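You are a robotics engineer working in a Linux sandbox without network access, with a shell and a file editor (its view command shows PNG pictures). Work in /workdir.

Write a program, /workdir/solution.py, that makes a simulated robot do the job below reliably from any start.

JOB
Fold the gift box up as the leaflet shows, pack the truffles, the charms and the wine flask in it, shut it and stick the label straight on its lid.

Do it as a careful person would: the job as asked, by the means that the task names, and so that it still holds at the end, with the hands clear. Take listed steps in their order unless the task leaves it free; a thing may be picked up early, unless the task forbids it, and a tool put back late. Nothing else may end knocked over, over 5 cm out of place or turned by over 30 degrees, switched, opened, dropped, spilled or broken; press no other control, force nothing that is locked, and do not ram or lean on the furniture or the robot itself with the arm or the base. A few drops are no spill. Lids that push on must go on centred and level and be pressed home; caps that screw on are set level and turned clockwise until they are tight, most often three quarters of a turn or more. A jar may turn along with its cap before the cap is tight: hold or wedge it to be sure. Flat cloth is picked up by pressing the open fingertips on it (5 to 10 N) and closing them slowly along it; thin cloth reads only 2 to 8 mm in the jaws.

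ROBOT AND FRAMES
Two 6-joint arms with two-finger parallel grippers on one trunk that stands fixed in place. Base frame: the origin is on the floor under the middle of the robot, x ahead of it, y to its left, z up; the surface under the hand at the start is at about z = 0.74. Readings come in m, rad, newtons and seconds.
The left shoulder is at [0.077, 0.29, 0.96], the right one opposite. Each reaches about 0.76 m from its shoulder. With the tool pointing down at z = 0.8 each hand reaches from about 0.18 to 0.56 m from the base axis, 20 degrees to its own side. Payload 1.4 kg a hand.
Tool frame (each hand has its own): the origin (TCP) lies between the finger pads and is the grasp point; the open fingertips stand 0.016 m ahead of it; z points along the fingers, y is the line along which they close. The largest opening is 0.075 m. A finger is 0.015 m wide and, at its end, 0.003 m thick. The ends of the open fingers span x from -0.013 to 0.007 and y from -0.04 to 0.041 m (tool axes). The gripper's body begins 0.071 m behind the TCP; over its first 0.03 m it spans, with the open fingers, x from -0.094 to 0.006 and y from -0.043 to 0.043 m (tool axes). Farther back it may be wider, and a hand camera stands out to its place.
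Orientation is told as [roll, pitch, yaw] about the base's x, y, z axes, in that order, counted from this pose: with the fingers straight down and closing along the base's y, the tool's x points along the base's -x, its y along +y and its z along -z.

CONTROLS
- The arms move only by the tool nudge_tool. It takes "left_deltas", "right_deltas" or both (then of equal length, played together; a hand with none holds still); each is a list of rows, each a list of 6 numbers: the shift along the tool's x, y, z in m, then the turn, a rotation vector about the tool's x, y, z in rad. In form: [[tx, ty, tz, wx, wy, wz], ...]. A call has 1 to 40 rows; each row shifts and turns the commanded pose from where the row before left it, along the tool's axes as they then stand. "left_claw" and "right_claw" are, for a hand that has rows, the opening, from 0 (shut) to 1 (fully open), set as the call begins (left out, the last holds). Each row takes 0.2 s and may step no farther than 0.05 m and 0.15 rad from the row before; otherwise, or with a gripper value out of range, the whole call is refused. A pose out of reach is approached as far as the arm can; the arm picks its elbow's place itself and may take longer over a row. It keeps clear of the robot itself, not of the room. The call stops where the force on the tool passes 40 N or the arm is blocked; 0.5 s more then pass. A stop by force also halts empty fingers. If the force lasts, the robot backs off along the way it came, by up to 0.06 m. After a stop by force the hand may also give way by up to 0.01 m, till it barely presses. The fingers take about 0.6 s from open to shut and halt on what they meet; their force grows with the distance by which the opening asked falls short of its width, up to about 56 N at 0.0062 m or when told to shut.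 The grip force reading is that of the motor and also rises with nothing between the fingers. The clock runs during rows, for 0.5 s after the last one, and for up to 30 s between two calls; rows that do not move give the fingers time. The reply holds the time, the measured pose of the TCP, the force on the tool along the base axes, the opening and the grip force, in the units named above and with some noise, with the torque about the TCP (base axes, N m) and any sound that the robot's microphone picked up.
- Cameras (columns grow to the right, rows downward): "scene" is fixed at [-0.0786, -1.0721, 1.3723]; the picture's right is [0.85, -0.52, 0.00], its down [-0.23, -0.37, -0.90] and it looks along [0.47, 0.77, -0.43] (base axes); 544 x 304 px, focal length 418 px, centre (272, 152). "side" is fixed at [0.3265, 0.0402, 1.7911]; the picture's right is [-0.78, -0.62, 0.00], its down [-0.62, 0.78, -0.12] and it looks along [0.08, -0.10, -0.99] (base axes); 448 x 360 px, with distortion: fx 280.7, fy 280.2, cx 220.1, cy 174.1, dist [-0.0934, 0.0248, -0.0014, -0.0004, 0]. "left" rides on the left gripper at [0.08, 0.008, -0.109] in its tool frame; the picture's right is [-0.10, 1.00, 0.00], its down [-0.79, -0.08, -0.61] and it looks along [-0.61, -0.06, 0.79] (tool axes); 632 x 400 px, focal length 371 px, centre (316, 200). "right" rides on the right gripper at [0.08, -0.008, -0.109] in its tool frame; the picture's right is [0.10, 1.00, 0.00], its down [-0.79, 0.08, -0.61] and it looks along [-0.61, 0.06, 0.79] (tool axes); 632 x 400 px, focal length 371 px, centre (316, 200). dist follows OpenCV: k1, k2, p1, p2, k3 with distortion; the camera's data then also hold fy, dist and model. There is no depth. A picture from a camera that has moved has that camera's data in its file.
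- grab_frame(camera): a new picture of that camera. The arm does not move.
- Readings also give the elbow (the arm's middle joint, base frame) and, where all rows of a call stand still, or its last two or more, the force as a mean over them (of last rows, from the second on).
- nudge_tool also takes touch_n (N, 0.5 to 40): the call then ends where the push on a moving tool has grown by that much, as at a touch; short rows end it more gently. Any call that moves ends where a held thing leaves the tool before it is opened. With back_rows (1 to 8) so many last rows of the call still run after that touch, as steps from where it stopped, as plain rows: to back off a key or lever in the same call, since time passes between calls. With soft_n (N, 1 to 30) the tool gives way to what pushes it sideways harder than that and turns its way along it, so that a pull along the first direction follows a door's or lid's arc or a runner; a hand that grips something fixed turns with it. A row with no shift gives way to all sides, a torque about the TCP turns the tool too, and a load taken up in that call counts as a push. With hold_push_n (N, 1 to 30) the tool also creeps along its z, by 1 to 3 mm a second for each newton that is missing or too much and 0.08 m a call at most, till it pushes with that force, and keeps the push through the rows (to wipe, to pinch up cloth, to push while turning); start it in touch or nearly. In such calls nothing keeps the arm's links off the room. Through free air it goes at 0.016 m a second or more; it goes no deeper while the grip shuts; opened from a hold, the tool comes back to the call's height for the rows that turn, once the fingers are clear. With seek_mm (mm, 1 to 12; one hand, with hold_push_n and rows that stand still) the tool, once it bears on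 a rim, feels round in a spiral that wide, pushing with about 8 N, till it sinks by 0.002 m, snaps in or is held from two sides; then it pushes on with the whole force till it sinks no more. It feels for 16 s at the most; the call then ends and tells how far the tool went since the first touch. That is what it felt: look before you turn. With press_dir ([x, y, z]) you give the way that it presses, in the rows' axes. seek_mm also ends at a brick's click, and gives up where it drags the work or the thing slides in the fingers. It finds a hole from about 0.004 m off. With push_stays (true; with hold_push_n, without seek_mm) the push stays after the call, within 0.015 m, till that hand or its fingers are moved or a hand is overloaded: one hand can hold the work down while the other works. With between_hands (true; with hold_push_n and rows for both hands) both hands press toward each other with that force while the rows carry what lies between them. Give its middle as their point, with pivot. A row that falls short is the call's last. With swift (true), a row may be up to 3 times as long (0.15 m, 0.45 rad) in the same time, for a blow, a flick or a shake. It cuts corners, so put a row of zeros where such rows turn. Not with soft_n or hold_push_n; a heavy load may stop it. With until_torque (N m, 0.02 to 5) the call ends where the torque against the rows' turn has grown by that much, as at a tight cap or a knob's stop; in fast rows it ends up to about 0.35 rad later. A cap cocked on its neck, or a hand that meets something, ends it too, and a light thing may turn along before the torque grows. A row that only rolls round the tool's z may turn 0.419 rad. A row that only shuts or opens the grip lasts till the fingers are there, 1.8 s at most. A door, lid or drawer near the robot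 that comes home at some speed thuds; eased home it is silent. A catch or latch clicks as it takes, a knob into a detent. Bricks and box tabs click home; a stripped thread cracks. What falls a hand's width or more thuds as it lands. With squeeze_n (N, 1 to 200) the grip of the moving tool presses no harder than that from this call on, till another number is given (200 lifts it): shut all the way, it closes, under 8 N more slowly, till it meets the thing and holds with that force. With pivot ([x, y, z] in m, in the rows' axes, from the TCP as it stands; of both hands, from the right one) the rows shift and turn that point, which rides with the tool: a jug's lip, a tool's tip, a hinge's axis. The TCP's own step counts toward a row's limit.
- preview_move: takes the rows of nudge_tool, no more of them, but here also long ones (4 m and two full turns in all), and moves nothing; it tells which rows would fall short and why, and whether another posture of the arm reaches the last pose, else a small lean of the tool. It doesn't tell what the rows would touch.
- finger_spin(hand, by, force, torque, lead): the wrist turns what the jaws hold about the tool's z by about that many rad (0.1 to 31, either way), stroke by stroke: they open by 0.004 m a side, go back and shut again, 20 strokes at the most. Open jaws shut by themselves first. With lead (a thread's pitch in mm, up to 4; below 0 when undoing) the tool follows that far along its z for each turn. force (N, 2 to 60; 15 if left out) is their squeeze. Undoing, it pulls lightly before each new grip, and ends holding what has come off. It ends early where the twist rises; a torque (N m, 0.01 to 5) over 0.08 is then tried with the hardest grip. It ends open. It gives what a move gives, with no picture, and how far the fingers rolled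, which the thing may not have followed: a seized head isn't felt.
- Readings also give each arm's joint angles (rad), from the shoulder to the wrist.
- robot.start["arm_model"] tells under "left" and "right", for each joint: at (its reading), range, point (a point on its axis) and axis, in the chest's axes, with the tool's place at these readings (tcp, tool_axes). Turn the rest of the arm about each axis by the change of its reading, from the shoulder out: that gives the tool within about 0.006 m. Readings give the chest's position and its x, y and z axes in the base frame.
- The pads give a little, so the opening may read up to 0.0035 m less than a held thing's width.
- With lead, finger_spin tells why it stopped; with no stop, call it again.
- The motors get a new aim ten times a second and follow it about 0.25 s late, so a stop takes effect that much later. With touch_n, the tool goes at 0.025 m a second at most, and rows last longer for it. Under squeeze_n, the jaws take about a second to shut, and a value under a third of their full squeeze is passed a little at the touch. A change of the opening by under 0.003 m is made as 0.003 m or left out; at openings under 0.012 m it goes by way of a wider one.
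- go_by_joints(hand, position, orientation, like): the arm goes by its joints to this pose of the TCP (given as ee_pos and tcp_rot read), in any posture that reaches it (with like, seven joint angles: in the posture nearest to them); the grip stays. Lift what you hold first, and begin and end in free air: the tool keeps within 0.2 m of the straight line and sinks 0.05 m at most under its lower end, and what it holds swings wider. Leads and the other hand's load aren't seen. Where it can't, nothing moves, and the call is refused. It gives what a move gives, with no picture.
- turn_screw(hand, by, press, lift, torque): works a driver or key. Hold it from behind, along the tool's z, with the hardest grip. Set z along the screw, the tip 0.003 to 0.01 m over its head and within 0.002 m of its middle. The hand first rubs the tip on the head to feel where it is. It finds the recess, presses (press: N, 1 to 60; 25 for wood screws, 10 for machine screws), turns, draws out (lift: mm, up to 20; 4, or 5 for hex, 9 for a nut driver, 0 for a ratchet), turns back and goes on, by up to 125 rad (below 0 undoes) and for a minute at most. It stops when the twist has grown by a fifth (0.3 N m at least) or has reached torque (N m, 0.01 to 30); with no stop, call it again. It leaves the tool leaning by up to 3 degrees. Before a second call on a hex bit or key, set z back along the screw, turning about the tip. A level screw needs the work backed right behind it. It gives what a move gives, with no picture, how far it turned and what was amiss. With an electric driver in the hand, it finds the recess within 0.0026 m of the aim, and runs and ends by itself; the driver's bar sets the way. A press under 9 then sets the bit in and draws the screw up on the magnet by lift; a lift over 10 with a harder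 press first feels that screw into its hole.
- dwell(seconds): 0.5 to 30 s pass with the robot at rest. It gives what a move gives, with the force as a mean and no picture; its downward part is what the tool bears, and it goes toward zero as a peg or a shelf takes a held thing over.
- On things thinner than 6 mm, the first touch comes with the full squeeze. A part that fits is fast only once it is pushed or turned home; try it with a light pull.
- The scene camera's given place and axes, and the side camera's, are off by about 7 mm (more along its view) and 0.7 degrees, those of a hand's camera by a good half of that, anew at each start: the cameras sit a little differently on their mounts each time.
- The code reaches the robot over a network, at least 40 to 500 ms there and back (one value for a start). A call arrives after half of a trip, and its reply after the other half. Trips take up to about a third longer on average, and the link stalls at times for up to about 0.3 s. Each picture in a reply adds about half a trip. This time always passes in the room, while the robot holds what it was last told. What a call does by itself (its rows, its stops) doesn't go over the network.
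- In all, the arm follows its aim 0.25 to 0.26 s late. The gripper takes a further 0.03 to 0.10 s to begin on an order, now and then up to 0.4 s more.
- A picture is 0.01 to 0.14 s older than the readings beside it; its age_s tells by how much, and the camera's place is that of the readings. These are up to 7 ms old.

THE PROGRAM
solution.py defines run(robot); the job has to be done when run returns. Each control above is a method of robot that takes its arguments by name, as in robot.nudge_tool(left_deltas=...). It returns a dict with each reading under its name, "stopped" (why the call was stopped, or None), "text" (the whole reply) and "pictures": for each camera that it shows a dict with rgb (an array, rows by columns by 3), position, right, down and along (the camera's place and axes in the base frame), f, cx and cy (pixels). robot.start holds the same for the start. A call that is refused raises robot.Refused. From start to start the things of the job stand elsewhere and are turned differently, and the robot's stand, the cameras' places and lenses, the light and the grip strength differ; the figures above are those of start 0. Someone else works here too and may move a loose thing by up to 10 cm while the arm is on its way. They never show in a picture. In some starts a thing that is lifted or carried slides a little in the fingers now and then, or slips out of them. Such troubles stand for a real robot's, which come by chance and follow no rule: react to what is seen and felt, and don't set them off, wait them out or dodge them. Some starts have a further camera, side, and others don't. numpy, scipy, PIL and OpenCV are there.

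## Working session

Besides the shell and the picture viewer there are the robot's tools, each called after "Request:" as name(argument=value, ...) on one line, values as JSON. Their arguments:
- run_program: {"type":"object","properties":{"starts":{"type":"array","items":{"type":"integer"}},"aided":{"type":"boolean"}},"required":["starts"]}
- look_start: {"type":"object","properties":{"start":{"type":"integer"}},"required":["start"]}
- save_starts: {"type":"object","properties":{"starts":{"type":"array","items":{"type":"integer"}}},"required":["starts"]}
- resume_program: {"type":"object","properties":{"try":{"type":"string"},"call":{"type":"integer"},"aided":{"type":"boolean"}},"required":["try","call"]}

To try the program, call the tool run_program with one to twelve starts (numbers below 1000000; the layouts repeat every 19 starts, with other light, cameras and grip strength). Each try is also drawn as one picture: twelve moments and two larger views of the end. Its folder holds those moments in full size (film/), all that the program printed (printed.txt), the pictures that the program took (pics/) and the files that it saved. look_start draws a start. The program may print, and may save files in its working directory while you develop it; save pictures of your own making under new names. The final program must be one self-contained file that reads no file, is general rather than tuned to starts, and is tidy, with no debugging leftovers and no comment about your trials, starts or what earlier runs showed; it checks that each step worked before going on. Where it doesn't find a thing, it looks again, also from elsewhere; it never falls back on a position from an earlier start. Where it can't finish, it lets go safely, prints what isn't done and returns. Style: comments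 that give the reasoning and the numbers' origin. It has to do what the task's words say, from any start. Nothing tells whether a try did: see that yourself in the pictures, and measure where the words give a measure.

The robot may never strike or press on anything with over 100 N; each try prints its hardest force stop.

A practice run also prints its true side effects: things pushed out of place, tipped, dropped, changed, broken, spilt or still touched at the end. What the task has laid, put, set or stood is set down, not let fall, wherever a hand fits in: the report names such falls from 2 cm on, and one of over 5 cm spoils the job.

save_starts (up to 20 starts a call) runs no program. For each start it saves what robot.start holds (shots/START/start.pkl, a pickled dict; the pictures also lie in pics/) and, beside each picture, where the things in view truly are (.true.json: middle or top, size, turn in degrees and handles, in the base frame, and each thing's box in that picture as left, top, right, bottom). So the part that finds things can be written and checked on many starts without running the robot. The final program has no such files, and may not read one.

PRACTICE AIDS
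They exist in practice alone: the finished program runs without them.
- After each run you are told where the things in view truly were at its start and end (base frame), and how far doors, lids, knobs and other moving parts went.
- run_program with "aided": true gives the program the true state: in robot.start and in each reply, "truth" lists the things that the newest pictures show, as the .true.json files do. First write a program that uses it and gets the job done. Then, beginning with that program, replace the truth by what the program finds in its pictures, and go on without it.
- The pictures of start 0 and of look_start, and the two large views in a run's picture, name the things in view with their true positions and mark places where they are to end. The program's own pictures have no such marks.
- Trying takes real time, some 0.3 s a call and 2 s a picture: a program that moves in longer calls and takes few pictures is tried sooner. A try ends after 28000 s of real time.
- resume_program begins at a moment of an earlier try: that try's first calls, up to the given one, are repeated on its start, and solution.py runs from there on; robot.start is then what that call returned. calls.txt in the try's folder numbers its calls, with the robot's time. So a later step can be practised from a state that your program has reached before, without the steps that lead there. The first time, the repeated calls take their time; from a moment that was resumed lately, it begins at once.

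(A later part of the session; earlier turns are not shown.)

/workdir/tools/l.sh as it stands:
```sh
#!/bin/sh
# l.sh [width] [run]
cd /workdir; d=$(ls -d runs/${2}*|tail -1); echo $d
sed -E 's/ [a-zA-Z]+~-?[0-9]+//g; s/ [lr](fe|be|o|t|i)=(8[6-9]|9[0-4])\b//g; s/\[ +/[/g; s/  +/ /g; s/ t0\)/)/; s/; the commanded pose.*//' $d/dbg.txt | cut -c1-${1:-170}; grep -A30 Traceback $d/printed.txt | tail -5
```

```bash
cd /workdir && cat src/x_dev.py dev/j1.py && tools/l.sh 170 097_start20
```

```text
import pickle,sys,io,time
np.set_printoptions(precision=1,floatmode='fixed',suppress=True,linewidth=170)
LOG=open('dbg.txt','w')
def dbg(*a): print(*a,file=LOG,flush=True)
SHORT={'front wall':('F','front'),'back wall':('B','back'),'lid':('L','lid'),'tuck flap':('T','tuck')}
for s_ in NAME:
    for n_,k_,p_ in(('front ear','fe','front ear'),('back ear','be','back ear'),('outer wall','o','outer'),('wall top','t','top'),('inner wall','i','inner'),('lid wing','w','wing')): SHORT[NAME[s_]+' '+n_]=(NAME[s_][0]+k_,(p_,s_))
CODE={v[1]:v[0] for v in SHORT.values()}
def xyy(T): return np.array([T[0,3],T[1,3],yaw_of(T)])
def tframe(t,z=TABLE_Z): return planar(t['centre'][0]*1e3,t['centre'][1]*1e3,(t['yaw']+270)%360-180,z)
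class _P(pickle.Pickler):
    def persistent_id(s,o):
        if (isinstance(o,type) or type(o).__name__=='function') and globals().get(getattr(o,'__name__',None)) is o: return o.__name__
def dump(o,f): _P(open(f,'wb')).dump(o)
def undump(f,G=None):
    class U(pickle.Unpickler):
        def persistent_load(s,n): return (G or globals())[n]
    return U(open(f,'rb')).load()
def jpg(p): return dict(p,rgb=cv2.imencode('.png',np.asarray(p['rgb']))[1])
class Hooks:
    base=0;nview=0;keep=True
    def init_dev(s): s.truth={};s.note(s.robot.start)
    def note(s,r):
        for t in r.get('truth') or []: s.truth[t['name']]=dict(t,seen=r.get('time_s'))
        s.now=r.get('time_s') or getattr(s,'now',0)
    def tang(s): return {SHORT[n[9:]][1]:t['now'] for n,t in s.truth.items() if n[9:] in SHORT}
    def ttext(s):
        old={SHORT[n[9:]][1] for n,t in s.truth.items() if n[9:] in SHORT and (t['seen'] or 0)<s.now-.01};o=['%s%s%.0f'%(CODE[k],'=~'[k in old],v) for k,v in s.tang().items() if abs(v)>1.9];t=s.truth.get('gift box')
        if 'back' in old and t:
            for h in NAME:
                e=s.truth.get('gift box %s back ear'%NAME[h])
                if e and ('back ear',h) not in old:
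                    p=apply(inv(tframe(t)),1e3*np.array(e['centre']));B=np.arange(30,100,.5);o.append('b=%.0f'%B[np.abs(56.5+36.2*cosd(B)-25.4*sind(e['now'])*sind(B)-p[0]).argmin()]);break
        return ' '.join(sorted(o))+(' box(%.0f %.0f y%.0f t%.0f)'%(*xyy(tframe(t)),t['tilt']) if t else '')
    def call(s,tool,**k):
        r=super().call(tool,**k);s.reply=r;s.note(r)
        ex=[l for l in r['text'].split('\n') if l and not l.startswith(('left_','right_','chest','time_s','left joints','right joints','stops so far'))]
        if ex and tool!='grab_frame': dbg('   !!',' '.join(ex)[:200])
        return r
    def view(s,side,picture=None,doubt=None,screened=True):
        name=NAME.get(side,'scene')
        if not picture: r=s.robot.grab_frame(camera=name);s.note(r);picture=r['pictures'][name]
        if s.keep: s.nview+=1;dump(dict(side=side,pic=jpg(picture),state=s.state(),tag=getattr(s,'stage','')),'view%03d.pkl'%s.nview)
        return super().view(side,picture,doubt,screened)
    def state(s): return {k:v for k,v in s.__dict__.items() if k not in('robot','reply','watch','split')}
    def save(s,name):
        dump(s.state(),name+'.pkl');dbg('SAVED',name,'call',s.base+s.robot._n-1,'t=%.0f'%s.now)

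def sh(a):
    return ' '.join('LR'[x<0] if x in(1,-1) and isinstance(x,int) else x if isinstance(x,str) else CODE.get(x,'') if isinstance(x,tuple) and isinstance(x[0],str) else '' for x in a if not isinstance(x,(dict,np.ndarray,Way,Thing,list)) and not callable(x))
def traced(name):
    def f(s,*a,**k):
        if 'both' in s.__dict__: return getattr(super(Dev,s),name)(*a,**k)
        old=getattr(s,'stage','');s.stage=name;c=s.base+s.robot._n-1
        if s.keep: dump(s.state(),'c%d.pkl'%c)
        try: r=getattr(super(Dev,s),name)(*a,**k)
        except Trouble as t: dbg('%.0f c%d'%(s.now,c),name,sh(a),'TROUBLE',t,'|',s.ttext());raise
        finally: s.stage=old
        if name not in s.quiet: dbg('%.0f c%d'%(s.now,c),name,sh(a),'|',s.ttext())
        return r
    return f
class Dev(Hooks,Job):
    quiet=()
    def __init__(s,robot,state=None,base=0):
        if state:
            s.__dict__.update(undump('/workdir/runs/'+state+'.pkl'));s.robot=robot;s.base=base;s.note(robot.start)
        else: Job.__init__(s,robot);s.init_dev()
    def err(s,thing,name,mod=360,turn=0):
        t=s.truth.get(name)
        if not t: return ''
        e=xyy(thing.frame)-xyy(tframe(t));e[2]=(e[2]+turn+mod/2)%mod-mod/2;return '%s e(%.1f %.1f y%.1f)'%(name[-5:],*e)
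    def aerr(s):
        T=s.tang();return ' '.join('%s%+.0f'%(CODE[k],s.box.angles.get(k,0)-v) for k,v in T.items() if abs(s.box.angles.get(k,0)-v)>2.5)
    def look(s,side,*a,**k):
        r=super().look(side,*a,**k);dbg('    look','LR'[side<0],'v%d q%.2f'%(s.nview-1,getattr(s,'q_',0)),s.err(s.box,'gift box')[5:],s.aerr(),'sh',s.arm[side].shift);return r
    watch=()
    split=()
    def play(s,paths,*a,**k):
        if s.stage in s.split and len(paths)==1 and len(next(iter(paths.values())))>1:
            (h,W),=paths.items()
            for w in W:
                r=s.play({h:[w]},*a,**k)
                if r: break
            return r
        r=super().play(paths,*a,**k)
        if s.stage in s.watch:
            o=[]
            for h in paths:
                A=s.arm[h];F=inv(s.frame(h));o.append('%s %s>%s F%s w%.0f'%('LR'[h<0],apply(F,A.way.p).round().astype(int),apply(F@A.true(),A.way.point).round().astype(int),A.felt.round().astype(int),A.width))
            dbg('      c%d'%(s.base+s.robot._n-1),*o,'|',s.ttext())
        return r
    stage=''
    def settle(s,side,way,frame,opening=None):
        a=s.arm[side];s.go(side,[way.but(rest=SETTLE)],opening,frame);d=np.linalg.norm(a.read[:3,3]-a.told[:3,3])
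        if d>2.5: dbg('    settle off %.1f'%d)
        if d>4: a.rebase(a.read)
    def match(s,views,*a):
        r=super().match(views,*a);s.q_=np.concatenate([s.box.edges(v,3)[4] for v in views]).mean() if hasattr(views[0],'T') else 1
        if not r: dbg('    nomatch v%d %.2f'%(s.nview-1,s.q_))
        return r
    def calibrate(s):
        super().calibrate();dbg('%.0f cal'%s.now,s.err(s.box,'gift box'),*[np.degrees(a.offsets) for a in s.arm.values()])
    def survey(s):
        super().survey();dbg('%.0f survey'%s.now,s.err(s.tray,'gift tray',180),s.err(s.feeder,'label feeder',90))
    def find_item(s,item):
        r=super().find_item(item);n=[k for k,v in s.goods.items() if v is item][0];dbg('    item v%d'%s.nview,s.err(item,n,180,90*(n=='wine flask')));return r
    def find_label(s):
        super().find_label();dbg('    label v%d'%s.nview,s.err(s.label,'label',180),'sh',s.arm[-1].shift)
    def main(s,first=0,last=99):
        for k,(what,step) in list(enumerate(s.steps()))[first:last+1]:
            try: step()
            except (Trouble,s.robot.Refused) as t: print('STOP',what,t);dbg('STOP',what,t);return False
            s.save('s%d'%(k+1))
        if last>=99: s.stand_back()
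        dbg('END',s.ttext(),*[(n,t['centre'],t['yaw'],t['tilt']) for n,t in s.truth.items() if n in('truffles','charms','wine flask','label')]);return True
for n_ in 'make_room lift_front flip fold_back_ear fold_front_ear raise_flap pinch_wall set_front take_lid roll_wall lock_wall seat_wall carry pack_item fold_wing fold_tuck close_lid peel_label lay_label press_label'.split(): setattr(Dev,n_,traced(n_))

def run(robot):
    g=robot.g=Dev(robot);g.watch=();g.main()
runs/097_start20
 settle off 2.7
53 cal t box e(-3.6 -0.7 y-0.7) [1.8 0.1 -0.1 -0.1 2.8 -0.4] [0.1 0.4 -0.1 1.2 0.9 0.0]
67 survey tray e(-1.4 -1.4 y-1.3) eeder e(-11.5 -4.2 y-0.9)
SAVED s1 call 35 t=67
 look L v22 q0.99 e(-3.4 -0.4 y-0.7) sh [-0.5 -0.2 1.8]
85 c39 make_room L | b=30 box(356 -35 y-32)
 look L v24 q0.99 e(-4.2 -1.1 y-0.9) sh [-1.0 -0.3 2.1]
90 c48 make_room L | box(356 -35 y-32)
 look R v26 q0.98 e(-4.6 -2.7 y-1.0) sh [-0.6 -0.6 -0.4]
120 c35 lift_front | box(358 -36 y-32 t1)
129 c66 carry L | F=82 box(324 -55 y-3 t1)
 look R v28 q0.97 e(-4.7 -3.0 y-0.8) sh [-2.3 -0.2 0.5]
 look L v30 q0.99 e(-5.0 -1.9 y-0.8) sh [0.1 -2.6 0.2]
 look L v32 q0.97 e(-4.6 -0.6 y-0.9) L-6 sh [1.4 -1.4 -1.3]
182 c80 flip | box(324 -54 y-2)
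 look R v34 q0.79 e(-14.6 27.9 y-0.0) lfe-8 F+9 rfe-4 B-9 L+4 sh [-2.2 -1.1 0.6]
213 c94 set_front | B=58 F=89 box(365 -100 y-3)
SAVED s2 call 108 t=213
220 c108 carry R | B=58 F=88 box(344 -109 y2 t1)
 settle off 2.6
 look L v36 q0.93 e(-5.4 2.6 y-0.3) lfe-8 rfe-4 sh [1.6 3.3 -3.3]
 look L v38 q0.92 e(-6.1 1.2 y-0.0) lfe-8 rfe-4 lbe+6 sh [1.6 2.4 -3.7]
249 c113 fold_back_ear L | box(344 -110 y2)
 look L v40 q0.98 e(-5.7 -0.1 y0.0) rfe-4 sh [2.3 1.7 -1.0]
266 c120 fold_front_ear L | box(343 -110 y2)
 look L v42 q0.99 e(-5.0 1.5 y-0.7) lfe-4 rfe-4 lbe-11 sh [0.2 0.8 -2.6]
291 c127 raise_flap L | box(339 -112 y2)
SAVED s3 call 136 t=291
300 c136 carry R | B=64 F=90 lbe=70 lfe=84 lo=35 box(335 -10 y-2)
 settle off 2.7
 look L v44 q0.97 e(-4.1 0.8 y-0.1) lfe-5 rfe-4 sh [-0.3 1.9 2.9]
 look R v46 q0.97 e(-3.8 -2.6 y-0.2) rfe-4 sh [0.0 1.7 -1.1]
 look L v48 q0.98 e(-6.0 -0.7 y-0.4) rfe-4 sh [-0.9 2.1 1.6]
334 c141 take_lid | L=6 b=84 lbe=72 lfe=78 lo=25 box(335 -9 y-1)
348 c158 roll_wall L | F=72 L=6 b=85 li=80 lt=51 box(335 -9 y-1)
355 c162 pinch_wall L | F=73 L=6 b=85 li=123 lt=54 box(335 -9 y-1)
360 c167 lock_wall L TROUBLE the left wall's tabs don't click home | B=85 F=74 L=5 li=124 lt=55 box(335 -9 y-1)
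STOP folding the left side wall the left wall's tabs don't click home
```

```bash
cd /workdir && for n in 21 22 25 28 30; do tools/l.sh 140 097_start$n | grep -v -E '^SAVED|settle|survey| cal ' | awk '/flip/{p=1} p' | grep -v -E 'ear L|ear R' | cut -c1-140; echo; done
```

```text
165 c71 flip | box(318 4 y0)
 look R v32 q0.98 e(0.5 -0.5 y0.1) B+14 L-10 sh [-2.4 -0.7 0.5]
196 c85 set_front | B=57 F=89 box(344 -4 y-8)
202 c99 carry R | B=58 F=89 box(335 -5 y-1)
 look L v34 q0.99 e(0.7 -0.8 y0.2) sh [0.6 -3.0 -1.9]
 look L v36 q0.99 e(0.8 -0.6 y0.7) lbe+4 sh [0.5 -0.9 -0.9]
 look L v38 q0.99 e(0.3 -0.8 y0.5) lfe-4 lbe+4 sh [1.3 0.2 1.6]
 look L v40 q0.99 e(0.9 0.7 y0.1) lo-38 lbe-6 sh [-0.4 0.1 0.3]
272 c118 raise_flap L | box(332 -9 y-1)
278 c127 carry R | B=66 F=89 lfe=84 li=2 lt=6 box(329 0 y0)
 look L v42 q1.00 e(0.3 -0.2 y0.2) lbe-6 sh [0.9 0.2 2.1]
 look R v44 q0.99 e(1.2 0.6 y0.7) lbe+4 sh [0.6 3.1 -0.1]
 look L v46 q0.99 e(1.7 1.0 y0.4) sh [1.0 2.0 1.3]
309 c131 take_lid | L=4 b=85 lbe=76 lfe=84 li=2 lo=30 lt=6 box(328 1 y0)
322 c148 roll_wall L | F=83 L=5 b=84 li=53 lt=79 box(328 1 y0)
329 c152 pinch_wall L | F=84 L=5 b=84 li=111 lt=69 box(329 0 y0)
 !! heard: click, click
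334 c157 lock_wall L | B=86 F=88 L=3 box(329 1 y-1)
350 c162 carry L | B=86 F=88 box(327 110 y0)
 look R v48 q0.99 e(1.0 3.1 y0.5) sh [0.2 1.5 -1.1]
 look R v50 q0.99 e(0.4 3.7 y0.7) rbe-59 sh [-0.0 0.7 0.1]
 look R v52 q0.99 e(2.5 4.6 y-0.3) rfe-3 F-3 sh [-0.9 -1.9 1.1]
 look R v54 q0.96 e(1.7 3.0 y-0.3) rfe-5 ro-36 rt-3 sh [-1.3 2.1 -0.0]
420 c181 raise_flap R | box(328 116 y2)
435 c190 roll_wall R | b=86 ri=32 rt=99 box(328 116 y2)
443 c194 pinch_wall R | b=88 ri=100 rt=72 box(328 116 y1)
 !! heard: click, click
448 c199 lock_wall R | b=88 ri=98 rt=83 box(328 115 y1)
457 c205 seat_wall L | b=88 ri=98 rt=83 box(328 114 y1)
471 c213 seat_wall R | b=88 box(328 114 y1)
479 c216 carry L | B=89 F=90 box(357 3 y26)
 look L v56 q0.99 e(1.4 0.3 y0.9) rt-4 ri+4 sh [-1.5 2.1 1.7]
 item v63 ffles e(-6.9 7.1 y0.6)
537 c221 pack_item truffles | B=89 F=90 box(359 1 y27)
 look L v64 q0.99 e(1.1 0.3 y0.4) rt-4 ri+4 sh [-1.9 2.6 1.9]
 item v68 harms e(-1.9 1.7 y0.9)
571 c245 pack_item charms | B=89 F=90 box(359 1 y27)
 look L v69 q0.99 e(1.1 -0.0 y0.4) rt-4 ri+4 sh [-1.9 2.5 1.8]
 item v74 flask e(0.8 -10.5 y0.9)
610 c263 pack_item wine flask | F=90 box(431 -144 y17)
 nomatch v75 0.16
 look L v77 q0.98 e(3.4 4.8 y0.9) rt-3 ri+4 sh [-0.5 1.8 -2.0]
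644 c293 carry L | B=91 F=90 box(377 -105 y6 t6)
 nomatch v79 0.69
 look R v81 q0.80 e(7.9 17.0 y1.7) rt-3 ri+4 li-3 sh [4.0 7.2 -7.5]
 look R v83 q0.92 e(6.9 15.5 y1.4) rt-3 ri+4 rw+4 L+4 sh [5.5 6.8 -7.6]
675 c301 fold_wing R | box(375 -103 y5 t6)
 look L v85 q0.96 e(5.5 5.7 y1.4) rt-3 ri+4 lt+7 li-6 rw+5 sh [0.5 7.8 1.9]
 look L v87 q0.95 e(4.1 3.5 y0.8) rt-3 ri+4 lt+7 li-6 lw-3 rw+4 sh [-0.1 7.2 0.9]
714 c317 fold_wing L | b=89 box(365 -109 y6 t1)
 look L v89 q0.96 e(3.6 2.4 y0.6) rt-3 ri+4 lt+7 li-6 lw-3 rw+4 sh [-0.2 6.0 0.5]
732 c324 fold_tuck | box(367 -110 y6 t1)
 look L v91 q0.99 e(2.2 0.5 y0.3) rt-3 ri+4 lt+7 li-6 lw-3 rw+5 sh [0.4 4.0 -1.0]
 !! stopped in row 12 (left hand): the force on the tool passed its limit at 40 N (the readings are from after the stop)
749 c339 close_lid TROUBLE stopped in row 12 (left hand): the force on the tool passed its limit at 40 N (the readings are from after the st
 !! stopped in row 13 (left hand): the force on the tool passed its limit at 40 N (the readings are from after the stop)
758 c342 close_lid TROUBLE stopped in row 13 (left hand): the force on the tool passed its limit at 40 N (the readings are from after the st
 !! stopped in row 13 (left hand): the force on the tool passed its limit at 40 N (the readings are from after the stop)
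767 c345 close_lid TROUBLE stopped in row 13 (left hand): the force on the tool passed its limit at 40 N (the readings are from after the st
STOP shutting the box shutting the lid: stopped in row 13 (left hand): the force on the tool passed its limit at 40 N (the readings are from

190 c80 flip | box(323 -17 y0)
 look R v34 q0.95 e(-5.1 -3.2 y-0.2) L-9 lfe-8 sh [-2.5 -0.2 1.4]
223 c94 set_front | B=56 F=90 box(345 -23 y-8)
231 c108 carry R | B=56 F=89 box(337 -59 y2)
 look L v36 q0.94 e(-3.2 -3.8 y-1.3) L-11 lfe-8 sh [0.0 -0.4 -0.5]
 look L v38 q0.95 e(-3.2 -4.6 y-0.8) L-10 lfe-8 lbe+4 sh [-0.2 1.3 0.0]
 look L v40 q0.98 e(-4.3 -5.0 y-1.3) L-9 lfe-5 lbe+4 sh [0.3 1.8 0.9]
 look L v42 q1.00 e(-4.2 -4.0 y-1.4) L-10 lo-39 lbe-7 sh [-0.7 -0.3 -1.3]
303 c127 raise_flap L | box(336 -62 y2)
312 c136 carry R | B=65 F=90 box(333 3 y1)
 look L v44 q0.99 e(-2.9 -4.9 y-0.7) L-10 lfe-3 lbe-7 sh [-1.9 0.5 1.8]
 look R v46 q0.99 e(-3.1 -5.5 y-1.3) L-10 lbe+4 sh [-1.0 1.6 0.0]
 look L v48 q0.99 e(-1.6 -3.1 y-0.9) sh [0.5 1.4 -0.0]
346 c141 take_lid | L=4 b=86 lbe=77 lfe=83 lo=34 box(333 4 y1)
360 c158 roll_wall L | F=83 L=4 b=84 li=48 lt=82 box(333 4 y1)
367 c162 pinch_wall L | F=84 L=4 b=84 li=111 lt=69 box(333 4 y2)
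 !! the left forearm leant on something, up to 4 N heard: click, click
373 c167 lock_wall L | B=86 F=88 L=3 box(334 4 y1)
386 c172 carry L | B=87 F=88 box(328 55 y1)
 look R v50 q0.75 e(-2.8 -1.6 y-0.9) sh [-1.2 3.1 -0.4]
 look R v52 q0.80 e(-0.2 -3.1 y-2.0) rbe-60 sh [-0.0 1.9 -0.6]
 look R v54 q0.90 e(1.1 -1.7 y-2.2) rbe+6 rfe-4 sh [-1.7 -0.6 0.1]
 look R v56 q0.96 e(2.1 -4.0 y-1.6) B+9 rbe+6 ro-39 rfe-6 sh [-2.2 0.9 -0.5]
459 c191 raise_flap R | box(332 60 y2)
475 c200 roll_wall R | b=87 ri=28 rt=100 box(332 59 y2)
482 c204 pinch_wall R | b=87 rt=79 box(332 59 y2)
 !! stopped in row 8 (right hand): the force on the tool passed its limit at 40 N (the readings are from after the stop)
486 c209 lock_wall R TROUBLE stopped in row 8 (right hand): the force on the tool passed its limit at 40 N (the readings are from after the 
STOP folding the right side wall stopped in row 8 (right hand): the force on the tool passed its limit at 40 N (the readings are from after 

162 c72 flip | box(319 -39 y1)
 look R v32 q0.98 e(5.3 -1.5 y-0.2) L-8 sh [-1.2 0.3 0.4]
193 c86 set_front | B=55 F=90 box(341 -48 y-7)
200 c100 carry R | B=55 F=89 box(327 -48 y0)
 look L v34 q0.93 e(5.9 -1.2 y-0.7) sh [-0.6 -3.3 1.1]
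 look L v36 q0.98 e(5.3 -2.2 y0.1) sh [-1.9 -0.9 1.5]
 look L v38 q0.90 e(5.6 -2.1 y-0.1) lfe-4 sh [-1.0 -0.6 3.3]
 look L v40 q0.94 e(6.8 0.1 y-0.1) lfe-7 lo-40 lbe-7 sh [-3.2 -0.5 0.4]
270 c119 raise_flap L | box(322 -50 y0)
278 c128 carry R | B=64 F=90 lfe=85 box(325 -2 y0)
 look L v42 q0.96 e(6.0 -0.4 y0.3) lfe-6 lo-40 lbe-7 sh [-3.1 -0.1 4.0]
 look R v44 q0.99 e(6.2 -1.6 y-0.0) lfe-5 sh [0.3 2.5 -0.2]
 look L v46 q0.99 e(7.1 0.7 y-0.1) lfe-4 sh [-1.5 0.9 2.1]
309 c133 take_lid | L=3 b=86 lbe=78 lfe=83 lo=34 box(326 -1 y0)
323 c150 roll_wall L | F=82 L=4 b=86 li=45 lt=84 box(326 -1 y0)
330 c154 pinch_wall L | F=84 L=4 b=82 lt=79 box(326 -1 y0)
 !! stopped in row 6 (left hand): the force on the tool passed its limit at 44 N (the readings are from after the stop)
333 c159 lock_wall L TROUBLE stopped in row 6 (left hand): the force on the tool passed its limit at 44 N (the readings are from after the s
STOP folding the left side wall stopped in row 6 (left hand): the force on the tool passed its limit at 44 N (the readings are from after th

166 c63 flip | box(319 -69 y-1)
 !! right hand out of reach, approached as far as the arm can: row 10 (row 10: joint 4 at its end (1 is at the shoulder); short by 0.007 m a
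177 c77 set_front TROUBLE a pose is out of reach | F=138 b=52 lfe=-5 rfe=-5 box(323 -74 y-6)
 !! right hand out of reach, approached as far as the arm can: row 10 (row 10: joint 4 at its end (1 is at the shoulder); short by 0.008 m a
 nomatch v30 0.69
 nomatch v32 0.56
 nomatch v34 0.70
214 c83 set_front TROUBLE the box isn't seen | box(327 -69 y-18)
 !! right hand out of reach, approached as far as the arm can: row 9 (row 9: joint 4 at its end (1 is at the shoulder); short by 0.007 m and
           ~~~~~~~~~~~~~~~~~~~~~~~~~~^^^^^^^^
  File "solution.py", line 1310, in set_front
    del self.holds[RIGHT]
        ~~~~~~~~~~^^^^^^^
KeyError: -1

184 c71 flip | box(322 -21 y-2)
 look R v32 q0.99 e(-2.4 8.0 y1.0) L-11 sh [-2.8 1.7 -0.1]
219 c85 set_front | B=56 F=89 box(344 -30 y-10)
226 c99 carry R | B=56 F=90 box(337 -19 y-2)
 look L v34 q0.99 e(-2.9 7.6 y0.9) sh [0.5 0.3 -1.7]
 look L v36 q0.99 e(-1.4 6.4 y1.1) lbe+3 sh [0.7 1.6 -0.8]
 look L v38 q0.99 e(-2.2 6.1 y1.1) lfe-5 lbe+3 sh [1.7 1.7 -0.1]
 look L v40 q1.00 e(-1.8 7.6 y1.1) lo-39 lbe-7 sh [0.4 0.4 -1.1]
301 c118 raise_flap L | box(334 -21 y-2)
306 c127 carry R | B=64 F=90 lfe=85 box(332 -8 y-1)
 look L v42 q1.00 e(-1.7 7.0 y0.8) lbe-7 sh [1.0 1.1 -0.4]
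 look R v44 q1.00 e(-1.3 5.8 y1.3) lbe+3 sh [0.2 2.4 -0.7]
 look L v46 q0.99 e(-1.6 6.6 y1.2) sh [0.5 1.2 -0.2]
341 c131 take_lid | L=4 b=86 lbe=77 lfe=85 lo=33 box(333 -8 y-1)
356 c148 roll_wall L | F=83 L=5 b=85 li=51 lt=80 box(333 -8 y-1)
364 c152 pinch_wall L | F=84 L=6 b=85 li=103 lt=70 box(333 -8 y-1)
 !! heard: click, click
370 c157 lock_wall L | B=85 F=87 L=4 li=98 lt=83 box(333 -8 y-1)
386 c162 carry L | B=86 F=87 li=98 lt=83 box(333 58 y-2)
 look R v48 q0.97 e(-2.1 6.3 y0.9) li-8 lt+7 sh [-1.4 0.5 -1.8]
 look R v50 q0.96 e(-2.2 6.9 y1.1) rbe-60 li-8 lt+7 sh [-1.5 -0.8 -0.5]
 look R v52 q0.96 e(-3.2 9.3 y0.1) rbe+6 rfe-3 li-7 F-4 lt+7 sh [-3.5 -2.0 0.5]
 look R v54 q0.96 e(-1.5 7.8 y0.7) rbe+6 ro-36 rfe-4 li-7 lt+6 sh [-1.8 1.5 -0.8]
462 c181 raise_flap R | box(335 61 y-1)
478 c190 roll_wall R | b=85 li=97 lt=84 ri=31 rt=99 box(335 60 y-1)
485 c194 pinch_wall R | b=88 li=96 lt=84 ri=79 box(335 60 y-2)
 !! stopped in row 6 (right hand): the force on the tool passed its limit at 45 N (the readings are from after the stop)
488 c199 lock_wall R TROUBLE stopped in row 6 (right hand): the force on the tool passed its limit at 45 N (the readings are from after the 
STOP folding the right side wall stopped in row 6 (right hand): the force on the tool passed its limit at 45 N (the readings are from after 
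```

```bash
cd /workdir
cat tools/ed.py; cat dev/j3.py; cat tools/mk.sh; cat src/g_run.py; grep -n "def attitude" -A10 src/a_geom.py; grep -n "def lowest" -A8 src/a_geom.py; grep -n "^TIP\|^CARD\|^OPENING" src/a_geom.py; grep -n "def measure" -A22 src/c_vision.py
```

```text
def sub(p,a,b):
    p='/workdir/'+p;s=open(p).read();assert s.count(a)==1,(p,s.count(a),a);open(p,'w').write(s.replace(a,b))
def between(p,a,b,new):
    p='/workdir/'+p;s=open(p).read();i=s.index(a);j=s.index(b,i);open(p,'w').write(s[:i]+new+s[j:])

def run(robot):
    g=self=robot.g=Dev(robot,'095_start7/s5',207);g.watch=('close_lid','peel_label','lay_label');g.goods=make_goods()
    def chk(s,item,f=Job.lies_in_box): r=f(s,item);dbg('inbox',r);return r
    g.main(5)
#!/bin/sh
# mk.sh experiment.py  -> solution.py
cd /workdir; cat src/[a-w]_*.py src/x_dev.py "$@" > solution.py; python3 -m py_compile solution.py


def run(robot):
    job = Job(robot)
    steps = job.steps()
    for k, (_, step) in enumerate(steps):
        try:
            step()
        except (Trouble, robot.Refused) as trouble:
            print("Stopped (%s). Not done: %s." % (trouble, ", ".join(what for what, _ in steps[k:])))
            break
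    job.stand_back()
85:def attitude(yaw, lean_x=0.0, lean_y=0.0):
86-    """Fingers down and turned by yaw; then the wrist leans toward +X and +Y."""
87-    return expm(np.radians([-lean_y, lean_x, 0])) @ turn_z(yaw) @ FINGERS_DOWN
88-
89-
90-class Chain:
91-    """One arm's kinematics, from the model that the robot gives at the start."""
92-    JOINTS = [0, 1, 3, 4, 5, 6]         # the third of the seven readings is a dummy
93-
94-    def __init__(self, model, chest):
95-        self.at = np.array(model["at"])[self.JOINTS]
176:def lowest(R, width=0.0):
177-    """The corner of the fingertips (11 mm wide, 3 mm thick) that touches down first."""
178-    tips = corners((-6, 5.5), (-width / 2 - 2.5, width / 2 + 2.5), [16])
179-    heights = tips @ R[2]
180-    return tips[heights < heights.min() + 0.3].mean(0)
19:TIP = np.array([0.0, 0.0, 16.0])        # end of the shut fingers, tool frame
20:OPENING = 75.0
161:CARD = (-0.2, 2.8)                      # heights of the flat card's two red faces
310:    def measure(self, views, crease, turns):
311-        """Changes a crease by that of the turns which fits best; a tie goes to the least.
312-
313-        Red card before red card has no silhouette, but its cut edge shows to the first view.
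314-        """
315-        expected, costs = self.angles.get(crease, 0.0), []
316-        for turn in turns:
317-            self.angles[crease] = expected + turn
318-            lines = sum(self.cut_edge(view, crease) for view in views[:1])
319-            costs.append(self.mismatch(views) - lines + 0.01 * abs(turn))
320-        self.angles[crease] = expected + turns[np.argmin(costs)]
321-
322-
323-def finger_apex(view, guess):
324-    """The top of a fingertip that stands against red card, near the pixel `guess`."""
325-    x, y = np.round(guess).astype(int) - 30
326-    patch = view.rgb[y:y + 60, x:x + 60]
327-    if red_card(*patch[:8].reshape(-1, 3).T).min() < 0.4:
328-        return None
329-    patch = cv2.resize(patch[..., 0], None, fx=4, fy=4, interpolation=cv2.INTER_CUBIC)
330-    dark, bright = np.percentile(patch[-40:], 12), np.median(patch[:40])
331-    mask = cv2.morphologyEx((patch < (dark + bright) / 2).astype(np.uint8), cv2.MORPH_OPEN,
332-                            np.ones((7, 7), np.uint8))
```

```bash
cd /workdir && cat src/f_pack.py
```

```text
# ---------------------------------------------------------------- packing, shutting, labelling

LID_TOP = 71.5
LABEL_PLACE = pose(None, (-3, -18, LID_TOP))     # on the leaflet it lies right of the lid's middle
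LABEL_ON_FEEDER = pose(None, (-43, 0, 75))      # it overhangs toward the robot
# The way from the tray into the box leads round the lid's wing.
PACK_ROUTE = [Way(attitude(-90), p, step=30)
              for p in ((10, 200, 105), (-25, 150, 105), (-15, 60, 105), (0, 0, 105))]


def on_tuck(lid, tuck):
    """The motions of the tuck flap and of the lid, from their flat places."""
    poses = panel_poses({"back": 89, "lid": lid, "tuck": tuck})
    return poses["tuck"], poses["lid"]


def label_ways(R):
    """The outermost of the waypoints by which the label is peeled off or laid on."""
    return [Way(R, p) for p in ((-66, 0, 40), (-52, 0, 0), (-22, 0, 0), (20, 0, 90))]


class Job(Folder):
    """Packs, shuts and labels the folded box."""

    def __init__(self, robot):
        super().__init__(robot)
        self.goods = make_goods()
        self.label = Thing.block((80, 70), white, (0, 0.2))
        self.stack = 3.0                # height of the floor, or of the goods on it

    # ------------------------------------------------------------ the goods

    def item_grip(self, item):
        """The frame in which to take one of the goods, either way round, and the grip in it."""
        first = 180 * (abs(yaw_of(item.frame)) > 90)
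        for turn, lean in itertools.product((0, 180), (0, 6, 12, 18, 25, -6, -12)):
            # Leaning across the item, the jaws turn it square to them as they shut.
            grip = Way(attitude(-90, -lean * cosd(turn)), (0, 0, 7.5), step=10)
            frame = item.frame @ pose(turn_z(first + turn))
            if self.arm[LEFT].reaches([grip, grip.but((0, 0, 100))], frame):
                return frame, grip
        raise Trouble("it is out of reach")

    def spot_item(self, item, span, turn):
        """Whether the left camera shows one of the goods within `span` of its frame."""
        view = self.glance(LEFT)
        view.hide(self.box.hulls() + [corners((0, 200), (-900, 900), (TABLE_Z, 850))], 5)
        stands_out = item.search([view], span, turn, 6, 10, 0.7)
        item.fit([view], (8, 6), reaches=(8, 6, 4, 3))
        # Each has some 70 points round its outline.
        return stands_out > 0.25 and item.edges(view, 5)[4].sum() > 30

    def find_item(self, item):
        """Finds one of the goods, on the tray or off it, and ends with the open hand over it."""
        tray, yaw = self.tray.frame[:3, 3], (yaw_of(self.tray.frame) + 90) % 180 - 90
        between = (tray + self.box.frame[:3, 3]) / 2
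        for centre, turn in ((tray, yaw - 90), (tray - (0, 40, 0), yaw - 80), (between, -90), (tray, -10),
                             (tray + (110, 0, 0), -10)):
            self.aim(LEFT, attitude(turn), centre, 350, 0)
            item.frame = planar(*centre[:2], 0)
            if not self.spot_item(item, 222, 180):
                continue
            # The second look comes as late as it can, in case someone has moved the thing.
            for height in (95, 50):
                X, Y, _ = apply(inv(self.tray.frame), item.frame[:3, 3])
                item.frame[2, 3] = TABLE_Z - 4.5 * (abs(X) > 135 or abs(Y) > 75)
                frame, grip = self.item_grip(item)
                self.settle(LEFT, grip.but((0, 0.35 * height, height), step=40), frame, OPENING)
                if not self.spot_item(item, 18, 10):
                    break
            else:
                return self.item_grip(item)
        raise Trouble("it isn't found")

    def lies_in_box(self, item):
        self.settle(LEFT, Way(attitude(-90), (-8, 25, 110)), self.box.frame, OPENING)
        item.frame = self.box.frame @ pose(None, (0, 0, self.stack - 5))
        return item.search([self.glance(LEFT)], 48, 180, 6, 10) > 0.3

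    def pack_item(self, name, Y):
        """Lays one of the goods on those that are in the box, lengthwise, with its middle at Y."""
        item, down = self.goods[name], attitude(-90)
        self.look(LEFT, {"lid": 3})
        frame, grip = self.find_item(item)
        self.go(LEFT, [grip.but((0, 0, 28), step=20), grip.but(rest=1)], frame=frame)
        self.go(LEFT, [grip.but(rest=5)], 0, frame, squeeze_n=30)
        laid, carried = Way(down, (0, Y, self.stack + 2), step=4), False
        try:
            self.check_grip()
            self.go(LEFT, [grip.but((0, 0, 12), step=6), grip.but((0, 0, 95), step=25)], frame=frame)
            self.check_grip()
            self.go(LEFT, PACK_ROUTE[:2])
            self.check_grip()
            carried = True
            self.go(LEFT, [PACK_ROUTE[2], Way(down, (-5, Y, 100), rest=3)])
            self.check_grip()
            self.go(LEFT, [laid.but((0, 0, 10), step=20), laid.but(force=(0, 0, -3), rest=1)])
            self.check_grip()
            lost = None
        except Trouble as trouble:
            lost = trouble
        here = self.arm[LEFT].way.but(force=(0, 0, 0))
        self.go(LEFT, [here.but(rest=3)], 58 if carried else OPENING, BASE, squeeze_n=200)
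        self.go(LEFT, [here.but((0, 0, max(0, TABLE_Z + 100 - here.p[2])), step=20)], frame=BASE)
        inside = not lost or carried and self.lies_in_box(item)
        self.go(LEFT, PACK_ROUTE[2:0:-1] if carried else [PACK_ROUTE[0]])
        if not inside:
            raise lost
        self.stack += item.heights[1] - 4

    def check_grip(self):
        if not 38 < self.arm[LEFT].width < 56:      # the goods are 46 to 50 mm wide
            raise Trouble("it isn't in the jaws")

    def pack(self):
        def work(job):
            job.let_go(LEFT)
            job.go(LEFT, PACK_ROUTE + [PACK_ROUTE[-1].but((0, 0, -100))])

        # Turned to the left, the upright lid is out of the way of the left wrist.
        self.carry(LEFT, (358, 0, 27), work, 5)
        self.let_go(LEFT)
        self.go(LEFT, [Way(wall_grip(LEFT).R, (-62, 90, 105)), Way(attitude(-90), (-62, 130, 105))])
        # The first lies to the left, as the fingers widen to the right; the others leave room
        # for a finger beside the left wall.
        for name, Y in zip(self.goods, (10, 0, -4)):
            self.attempt("packing the " + name, self.pack_item, name, Y, tries=4)

    # ------------------------------------------------------------ the lid

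    def fold_wing(self, s):
        wing = "wing", s

        def at(angle, yaw, lean_x, lean_y, push=0.0, gap=4):
            # The push first swings the lid forward a little.
            p, normal = on_panel(wing, {"back": 89, "lid": 2.7 * push * cosd(angle), wing: angle},
                                 188, 130 * s, gap)
            return Way(attitude(yaw * s, lean_x, lean_y * s), p, force=push * normal, step=9)

        behind = at(0, 10, 0, 45, gap=16)
        self.go(s, [behind.but((-20, 75 * s, 20), step=40), behind.but((0, 45 * s, 12), step=20), behind], 0)
        self.go(s, [at(0, 10, 0, 45, 1), at(30, 25, -7, 43, 3), at(60, 42, -15, 40, 3), at(90, 55, -24, 36, 3),
                    at(120, 60, -32, 34, 3), at(148, 60, -38, 34, 3)])
        self.wait(3)
        clear = at(85, 55, -24, 36, gap=14)
        self.go(s, [at(120, 60, -32, 34), clear, clear.but((-20, 60 * s, 20), step=20)])
        self.check(s, wing, 86, 70, {"lid": 4})

    def fold_tuck(self):
        """Takes the tuck flap from the side and twists it, with the lid drawn back against that."""

        def pinch(lid, tuck, push=0.0):
            T, lid_pose = on_tuck(lid, tuck)
            z, x = np.array([-sind(68), -cosd(68), 0]), np.array([-cosd(68), sind(68), 0])
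            return Way(T[:3, :3] @ np.c_[x, np.cross(z, x), z], apply(T, (265, 40, 1.5)),
                       force=-push * lid_pose[:3, 2], step=14)

        lid, tuck = self.box.angles.get("lid", 0), self.box.angles.get("tuck", 0)
        grip = pinch(lid - 2, tuck + 12)
        self.go(LEFT, [grip.but((-50, 90, -20), 50, step=40), grip.but(back=50), grip], 50)
        self.go(LEFT, [grip.but(rest=3)], 0)
        self.go(LEFT, [pinch(-42 * t, 12 + 82 * t, 4.5) for t in (0.33, 0.67, 1)])
        self.wait(1)
        self.go(LEFT, [pinch(-12, 48)])
        self.go(LEFT, [pinch(-12, 48).but(rest=2), pinch(-16, 48).but(back=52),
                       pinch(-16, 48).but((-50, 100, -30), 52, step=40)], 40)
        self.box.angles["lid"] = -12
        self.check(LEFT, "tuck", 48, 30, {"lid": 6})

    def close_lid(self):
        """One finger keeps the tuck flap in past the front wall, while the other brings the lid down."""

        def near(lid, tuck, width, push=0.0, gap=0.0, tilt=0):
            T = on_tuck(lid, tuck)[0]
            return Way(expm([0, np.radians(tilt), 0]) @ attitude(-90, 0, 22), apply(T, (281.5, 25, -0.5 - gap)),
                       (5.5, -width / 2, 16), push * T[:3, 2], 10)

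        def far(lid, tilt, push=0.0, gap=0.0):
            T = on_tuck(lid, 0)[1]
            return Way(expm([0, np.radians(tilt), 0]) @ attitude(-90, 0, 22), apply(T, (191, 25, -0.5 - gap)),
                       (5.5, 31, 16), (0, 0, -push), 7)

        lid, tuck = self.box.angles["lid"], self.box.angles["tuck"]
        above = near(lid, tuck, 55, gap=30)
        self.go(LEFT, [above.but((-30, 140, 20), step=40), above.but((0, 0, 18), step=40), above,
                       near(lid, tuck, 55, gap=8)], 55)
        self.go(LEFT, [near(max(lid, l), max(tuck, t), 55, push) for l, t, push in
                       ((-9, 55, 1), (-3, 70, 2), (2, 85, 3), (3, 100, 3.5), (3, 112, 3.5))])
        self.go(LEFT, [near(max(lid, l), 116, 47, tilt=min(0, 31 - l)).but(force=(-0.5, 0, -4.5), rest=2 * (l == 5))
                       for l in (5, 15, 30, 45, 55, 62, 68)], 47)
        self.go(LEFT, [far(70, -15, 4), far(72, 0, 5).but(rest=1), far(78, 3, 5), far(84, 3, 6), far(89, 3, 7),
                       far(91, 3, 10)], 62)
        self.wait(2)
        self.go(LEFT, [far(90, 3, gap=6), far(90, 3, gap=15), far(90, 3, gap=70).but(step=20)])
        self.box.angles.update({"tuck": 90, ("wing", LEFT): 90, ("wing", RIGHT): 90})
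        self.check(LEFT, "lid", 90, 85)

    def shut(self):
        def work(job):
            job.look(RIGHT, {"lid": 3})
            job.attempt("folding a wing", job.fold_wing, RIGHT)
            job.take_front(RIGHT, front_grip(RIGHT, 42, 46, 48), 14)
            job.let_go(LEFT)
            job.go(LEFT, [Way(wall_grip(LEFT).R, (-62, 110, 110))])
            job.look(LEFT, {"lid": 3})
            job.attempt("folding a wing", job.fold_wing, LEFT)
            job.attempt("folding the tuck flap", job.fold_tuck)
            job.let_go(RIGHT)
            job.park(RIGHT)
            job.look(LEFT, {"lid": 4, "tuck": 6})
            job.attempt("shutting the lid", job.close_lid)

        def work_and_label(job):        # the shut box can't be gripped to move it again
            work(job)
            job.go(RIGHT, [way.within(LABEL_PLACE) for way in label_ways(R)])

        self.label.frame = self.feeder.frame @ LABEL_ON_FEEDER
        R = self.label_attitude(0.02)
        self.look(LEFT, {"lid": 3})
        self.go(LEFT, [Way(attitude(-90), (-62, 130, 105)), Way(wall_grip(LEFT).R, (-62, 90, 105))])
        self.take_wall(LEFT, 8)
        self.carry(LEFT, (345, 0, 8), work_and_label, 14)
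        work(self)

    # ------------------------------------------------------------ the label

    def find_label(self):
        for k in range(4):
            self.aim(RIGHT, attitude(0), apply(self.feeder.frame, (-20, 0, 75)), 230 + 40 * k)
            view = self.view(RIGHT, screened=False)
            self.feeder.search([view, self.view(None, screened=False)], 110, 24)
            self.feeder.fit([view], (15, 8))
            self.label.frame = self.feeder.frame @ LABEL_ON_FEEDER
            self.label.search([view], 12, 6, 3)
            if self.label.fit([view], (6, 4), reaches=(10, 6, 4, 3, 3)) > 0.6:
                return self.adopt(RIGHT, view)
        raise Trouble("the label isn't found")

    def label_attitude(self, box_weight):
        """The flattest attitude in which the right hand can take the label, and lay it."""
        best, frames = np.inf, (self.label.frame, self.box.frame @ LABEL_PLACE)
        for pitch, heading, roll in itertools.product((52, 58, 64, 70), (0, 12, -12, 24, -24), (1, -1)):
            z, x = turn_z(heading)[:, 0], -roll * turn_z(heading)[:, 1]
            R = expm([0, np.radians(pitch), 0]) @ np.c_[x, np.cross(z, x), z]
            short = [self.arm[RIGHT].shortfall(label_ways(R), frame, 4, 36) for frame in frames]
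            cost = short[0] + box_weight * short[1] + (pitch + abs(heading)) / 20
            if cost < best:
                best, choice = cost, R
                self.lab = np.round(short).tolist(), pitch, heading, roll
        return choice

    def peel_label(self, R):
        """Lifts the overhanging end with the lower finger, shuts on it, and peels the label off."""

        def lower(X, z, width):
            return Way(R, (X, 0, z), (0, -np.sign(R[2, 1]) * width / 2, 16), step=4)

        self.go(RIGHT, [Way(R, (-55, 0, 45), rest=SETTLE)], 36, self.label.frame)
        view = self.view(RIGHT, screened=False)
        if self.label.fit([view], (3, 2), reaches=(14, 10, 6, 4, 3, 3)) < 0.6:
            raise Trouble("the label has been moved")
        self.adopt(RIGHT, view)
        frame = self.label.frame
        self.go(RIGHT, [Way(R, (-46, 0, 6), step=15), lower(-52, -10, 36).but(step=8), lower(-38, -10, 36),
                        lower(-34, -3, 36), lower(-30, 1, 36), lower(-24, 5, 18).but(rest=1)], frame=frame)
        # Shut on at once, the label would stand on edge between the pads.
        self.go(RIGHT, [lower(-24, 5, 18).but(rest=3), lower(-23, 5, 0).but(rest=1)], 18, frame)
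        self.go(RIGHT, [lower(-23, 5, 0).but(rest=4)], 0, frame)
        self.go(RIGHT, [Way(R, (z / 2 - 25, 0, z), step=4) for z in (18, 32, 48, 65, 90)], frame=frame)
        self.view(RIGHT, screened=False)

    def lay_label(self, R):
        """Sets the far edge down first, and rolls the label on along the path of peeling."""
        frame = self.box.frame @ LABEL_PLACE
        lower = (0, -np.sign(R[2, 1]) * 7, 16)
        self.go(RIGHT, [Way(R, (4, -100, 85), step=30), Way(R, (0, 0, 62), step=20, rest=SETTLE)], frame=frame)
        self.view(RIGHT)
        self.go(RIGHT, [Way(R, (0.53 * z - 26, 0, z), step=4, rest=1) for z in (50, 44, 34, 20, 6)], frame=frame)
        self.go(RIGHT, [Way(R, (-26, 0, 4), lower, step=3, rest=2), Way(R, (-56, 0, 6), lower, step=5),
                        Way(R, (-66, 0, 40), lower, step=12)], 14, frame)

    def press_label(self):
        """Dabs the label down all over; rubbing would drag the light box along."""
        R = attitude(45, -15)
        self.go(RIGHT, [Way(R, (30, 0, 25), lowest(R))], 0, self.label.frame)
        for X, Y in itertools.product((28, 0, -32), (0, -24, 24)):
            above = Way(R, (X, Y, 8), lowest(R), step=14)
            self.go(RIGHT, [above, above.but((0, 0, -8), force=(0, 0, -7), step=4, rest=2), above.but(step=5)],
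                    frame=self.label.frame)
        self.go(RIGHT, [Way(R, (-30, -30, 80), lowest(R))], frame=self.label.frame)

    def stick_label(self):
        self.park(LEFT)
        self.look(RIGHT)
        self.find_label()
        R = self.label_attitude(1)
        self.peel_label(R)
        self.lay_label(R)
        self.label.frame = self.box.frame @ LABEL_PLACE
        self.press_label()
        self.aim(RIGHT, attitude(45), self.label.frame[:3, 3], 220)
        self.view(RIGHT)

    def prepare(self):
        self.calibrate()
        self.survey()

    def steps(self):
        return [("finding the things", self.prepare),
                ("raising the front and back walls", self.raise_walls),
                ("folding the ears in", self.fold_left_ears),
                ("folding the left side wall", self.fold_left_side),
                ("folding the right side wall", self.fold_right_side),
                ("packing the goods", self.pack),
                ("shutting the box", self.shut),
                ("sticking the label on", self.stick_label)]

    def stand_back(self):
        """Lets go of the box where it stands, and takes both hands away."""
        for s in NAME:
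            try:
                self.arm[s].rebase(self.arm[s].told)
                if s in self.holds:
                    self.go(s, [self.arm[s].way.but(rest=3)], max(28, self.arm[s].width), BASE)
                    del self.holds[s]
                if self.arm[s].way.p[2] < TABLE_Z + 160:
                    self.withdraw(s)
                self.park(s)
            except (Trouble, self.robot.Refused):
                print("The %s hand could not be taken away." % NAME[s])
```

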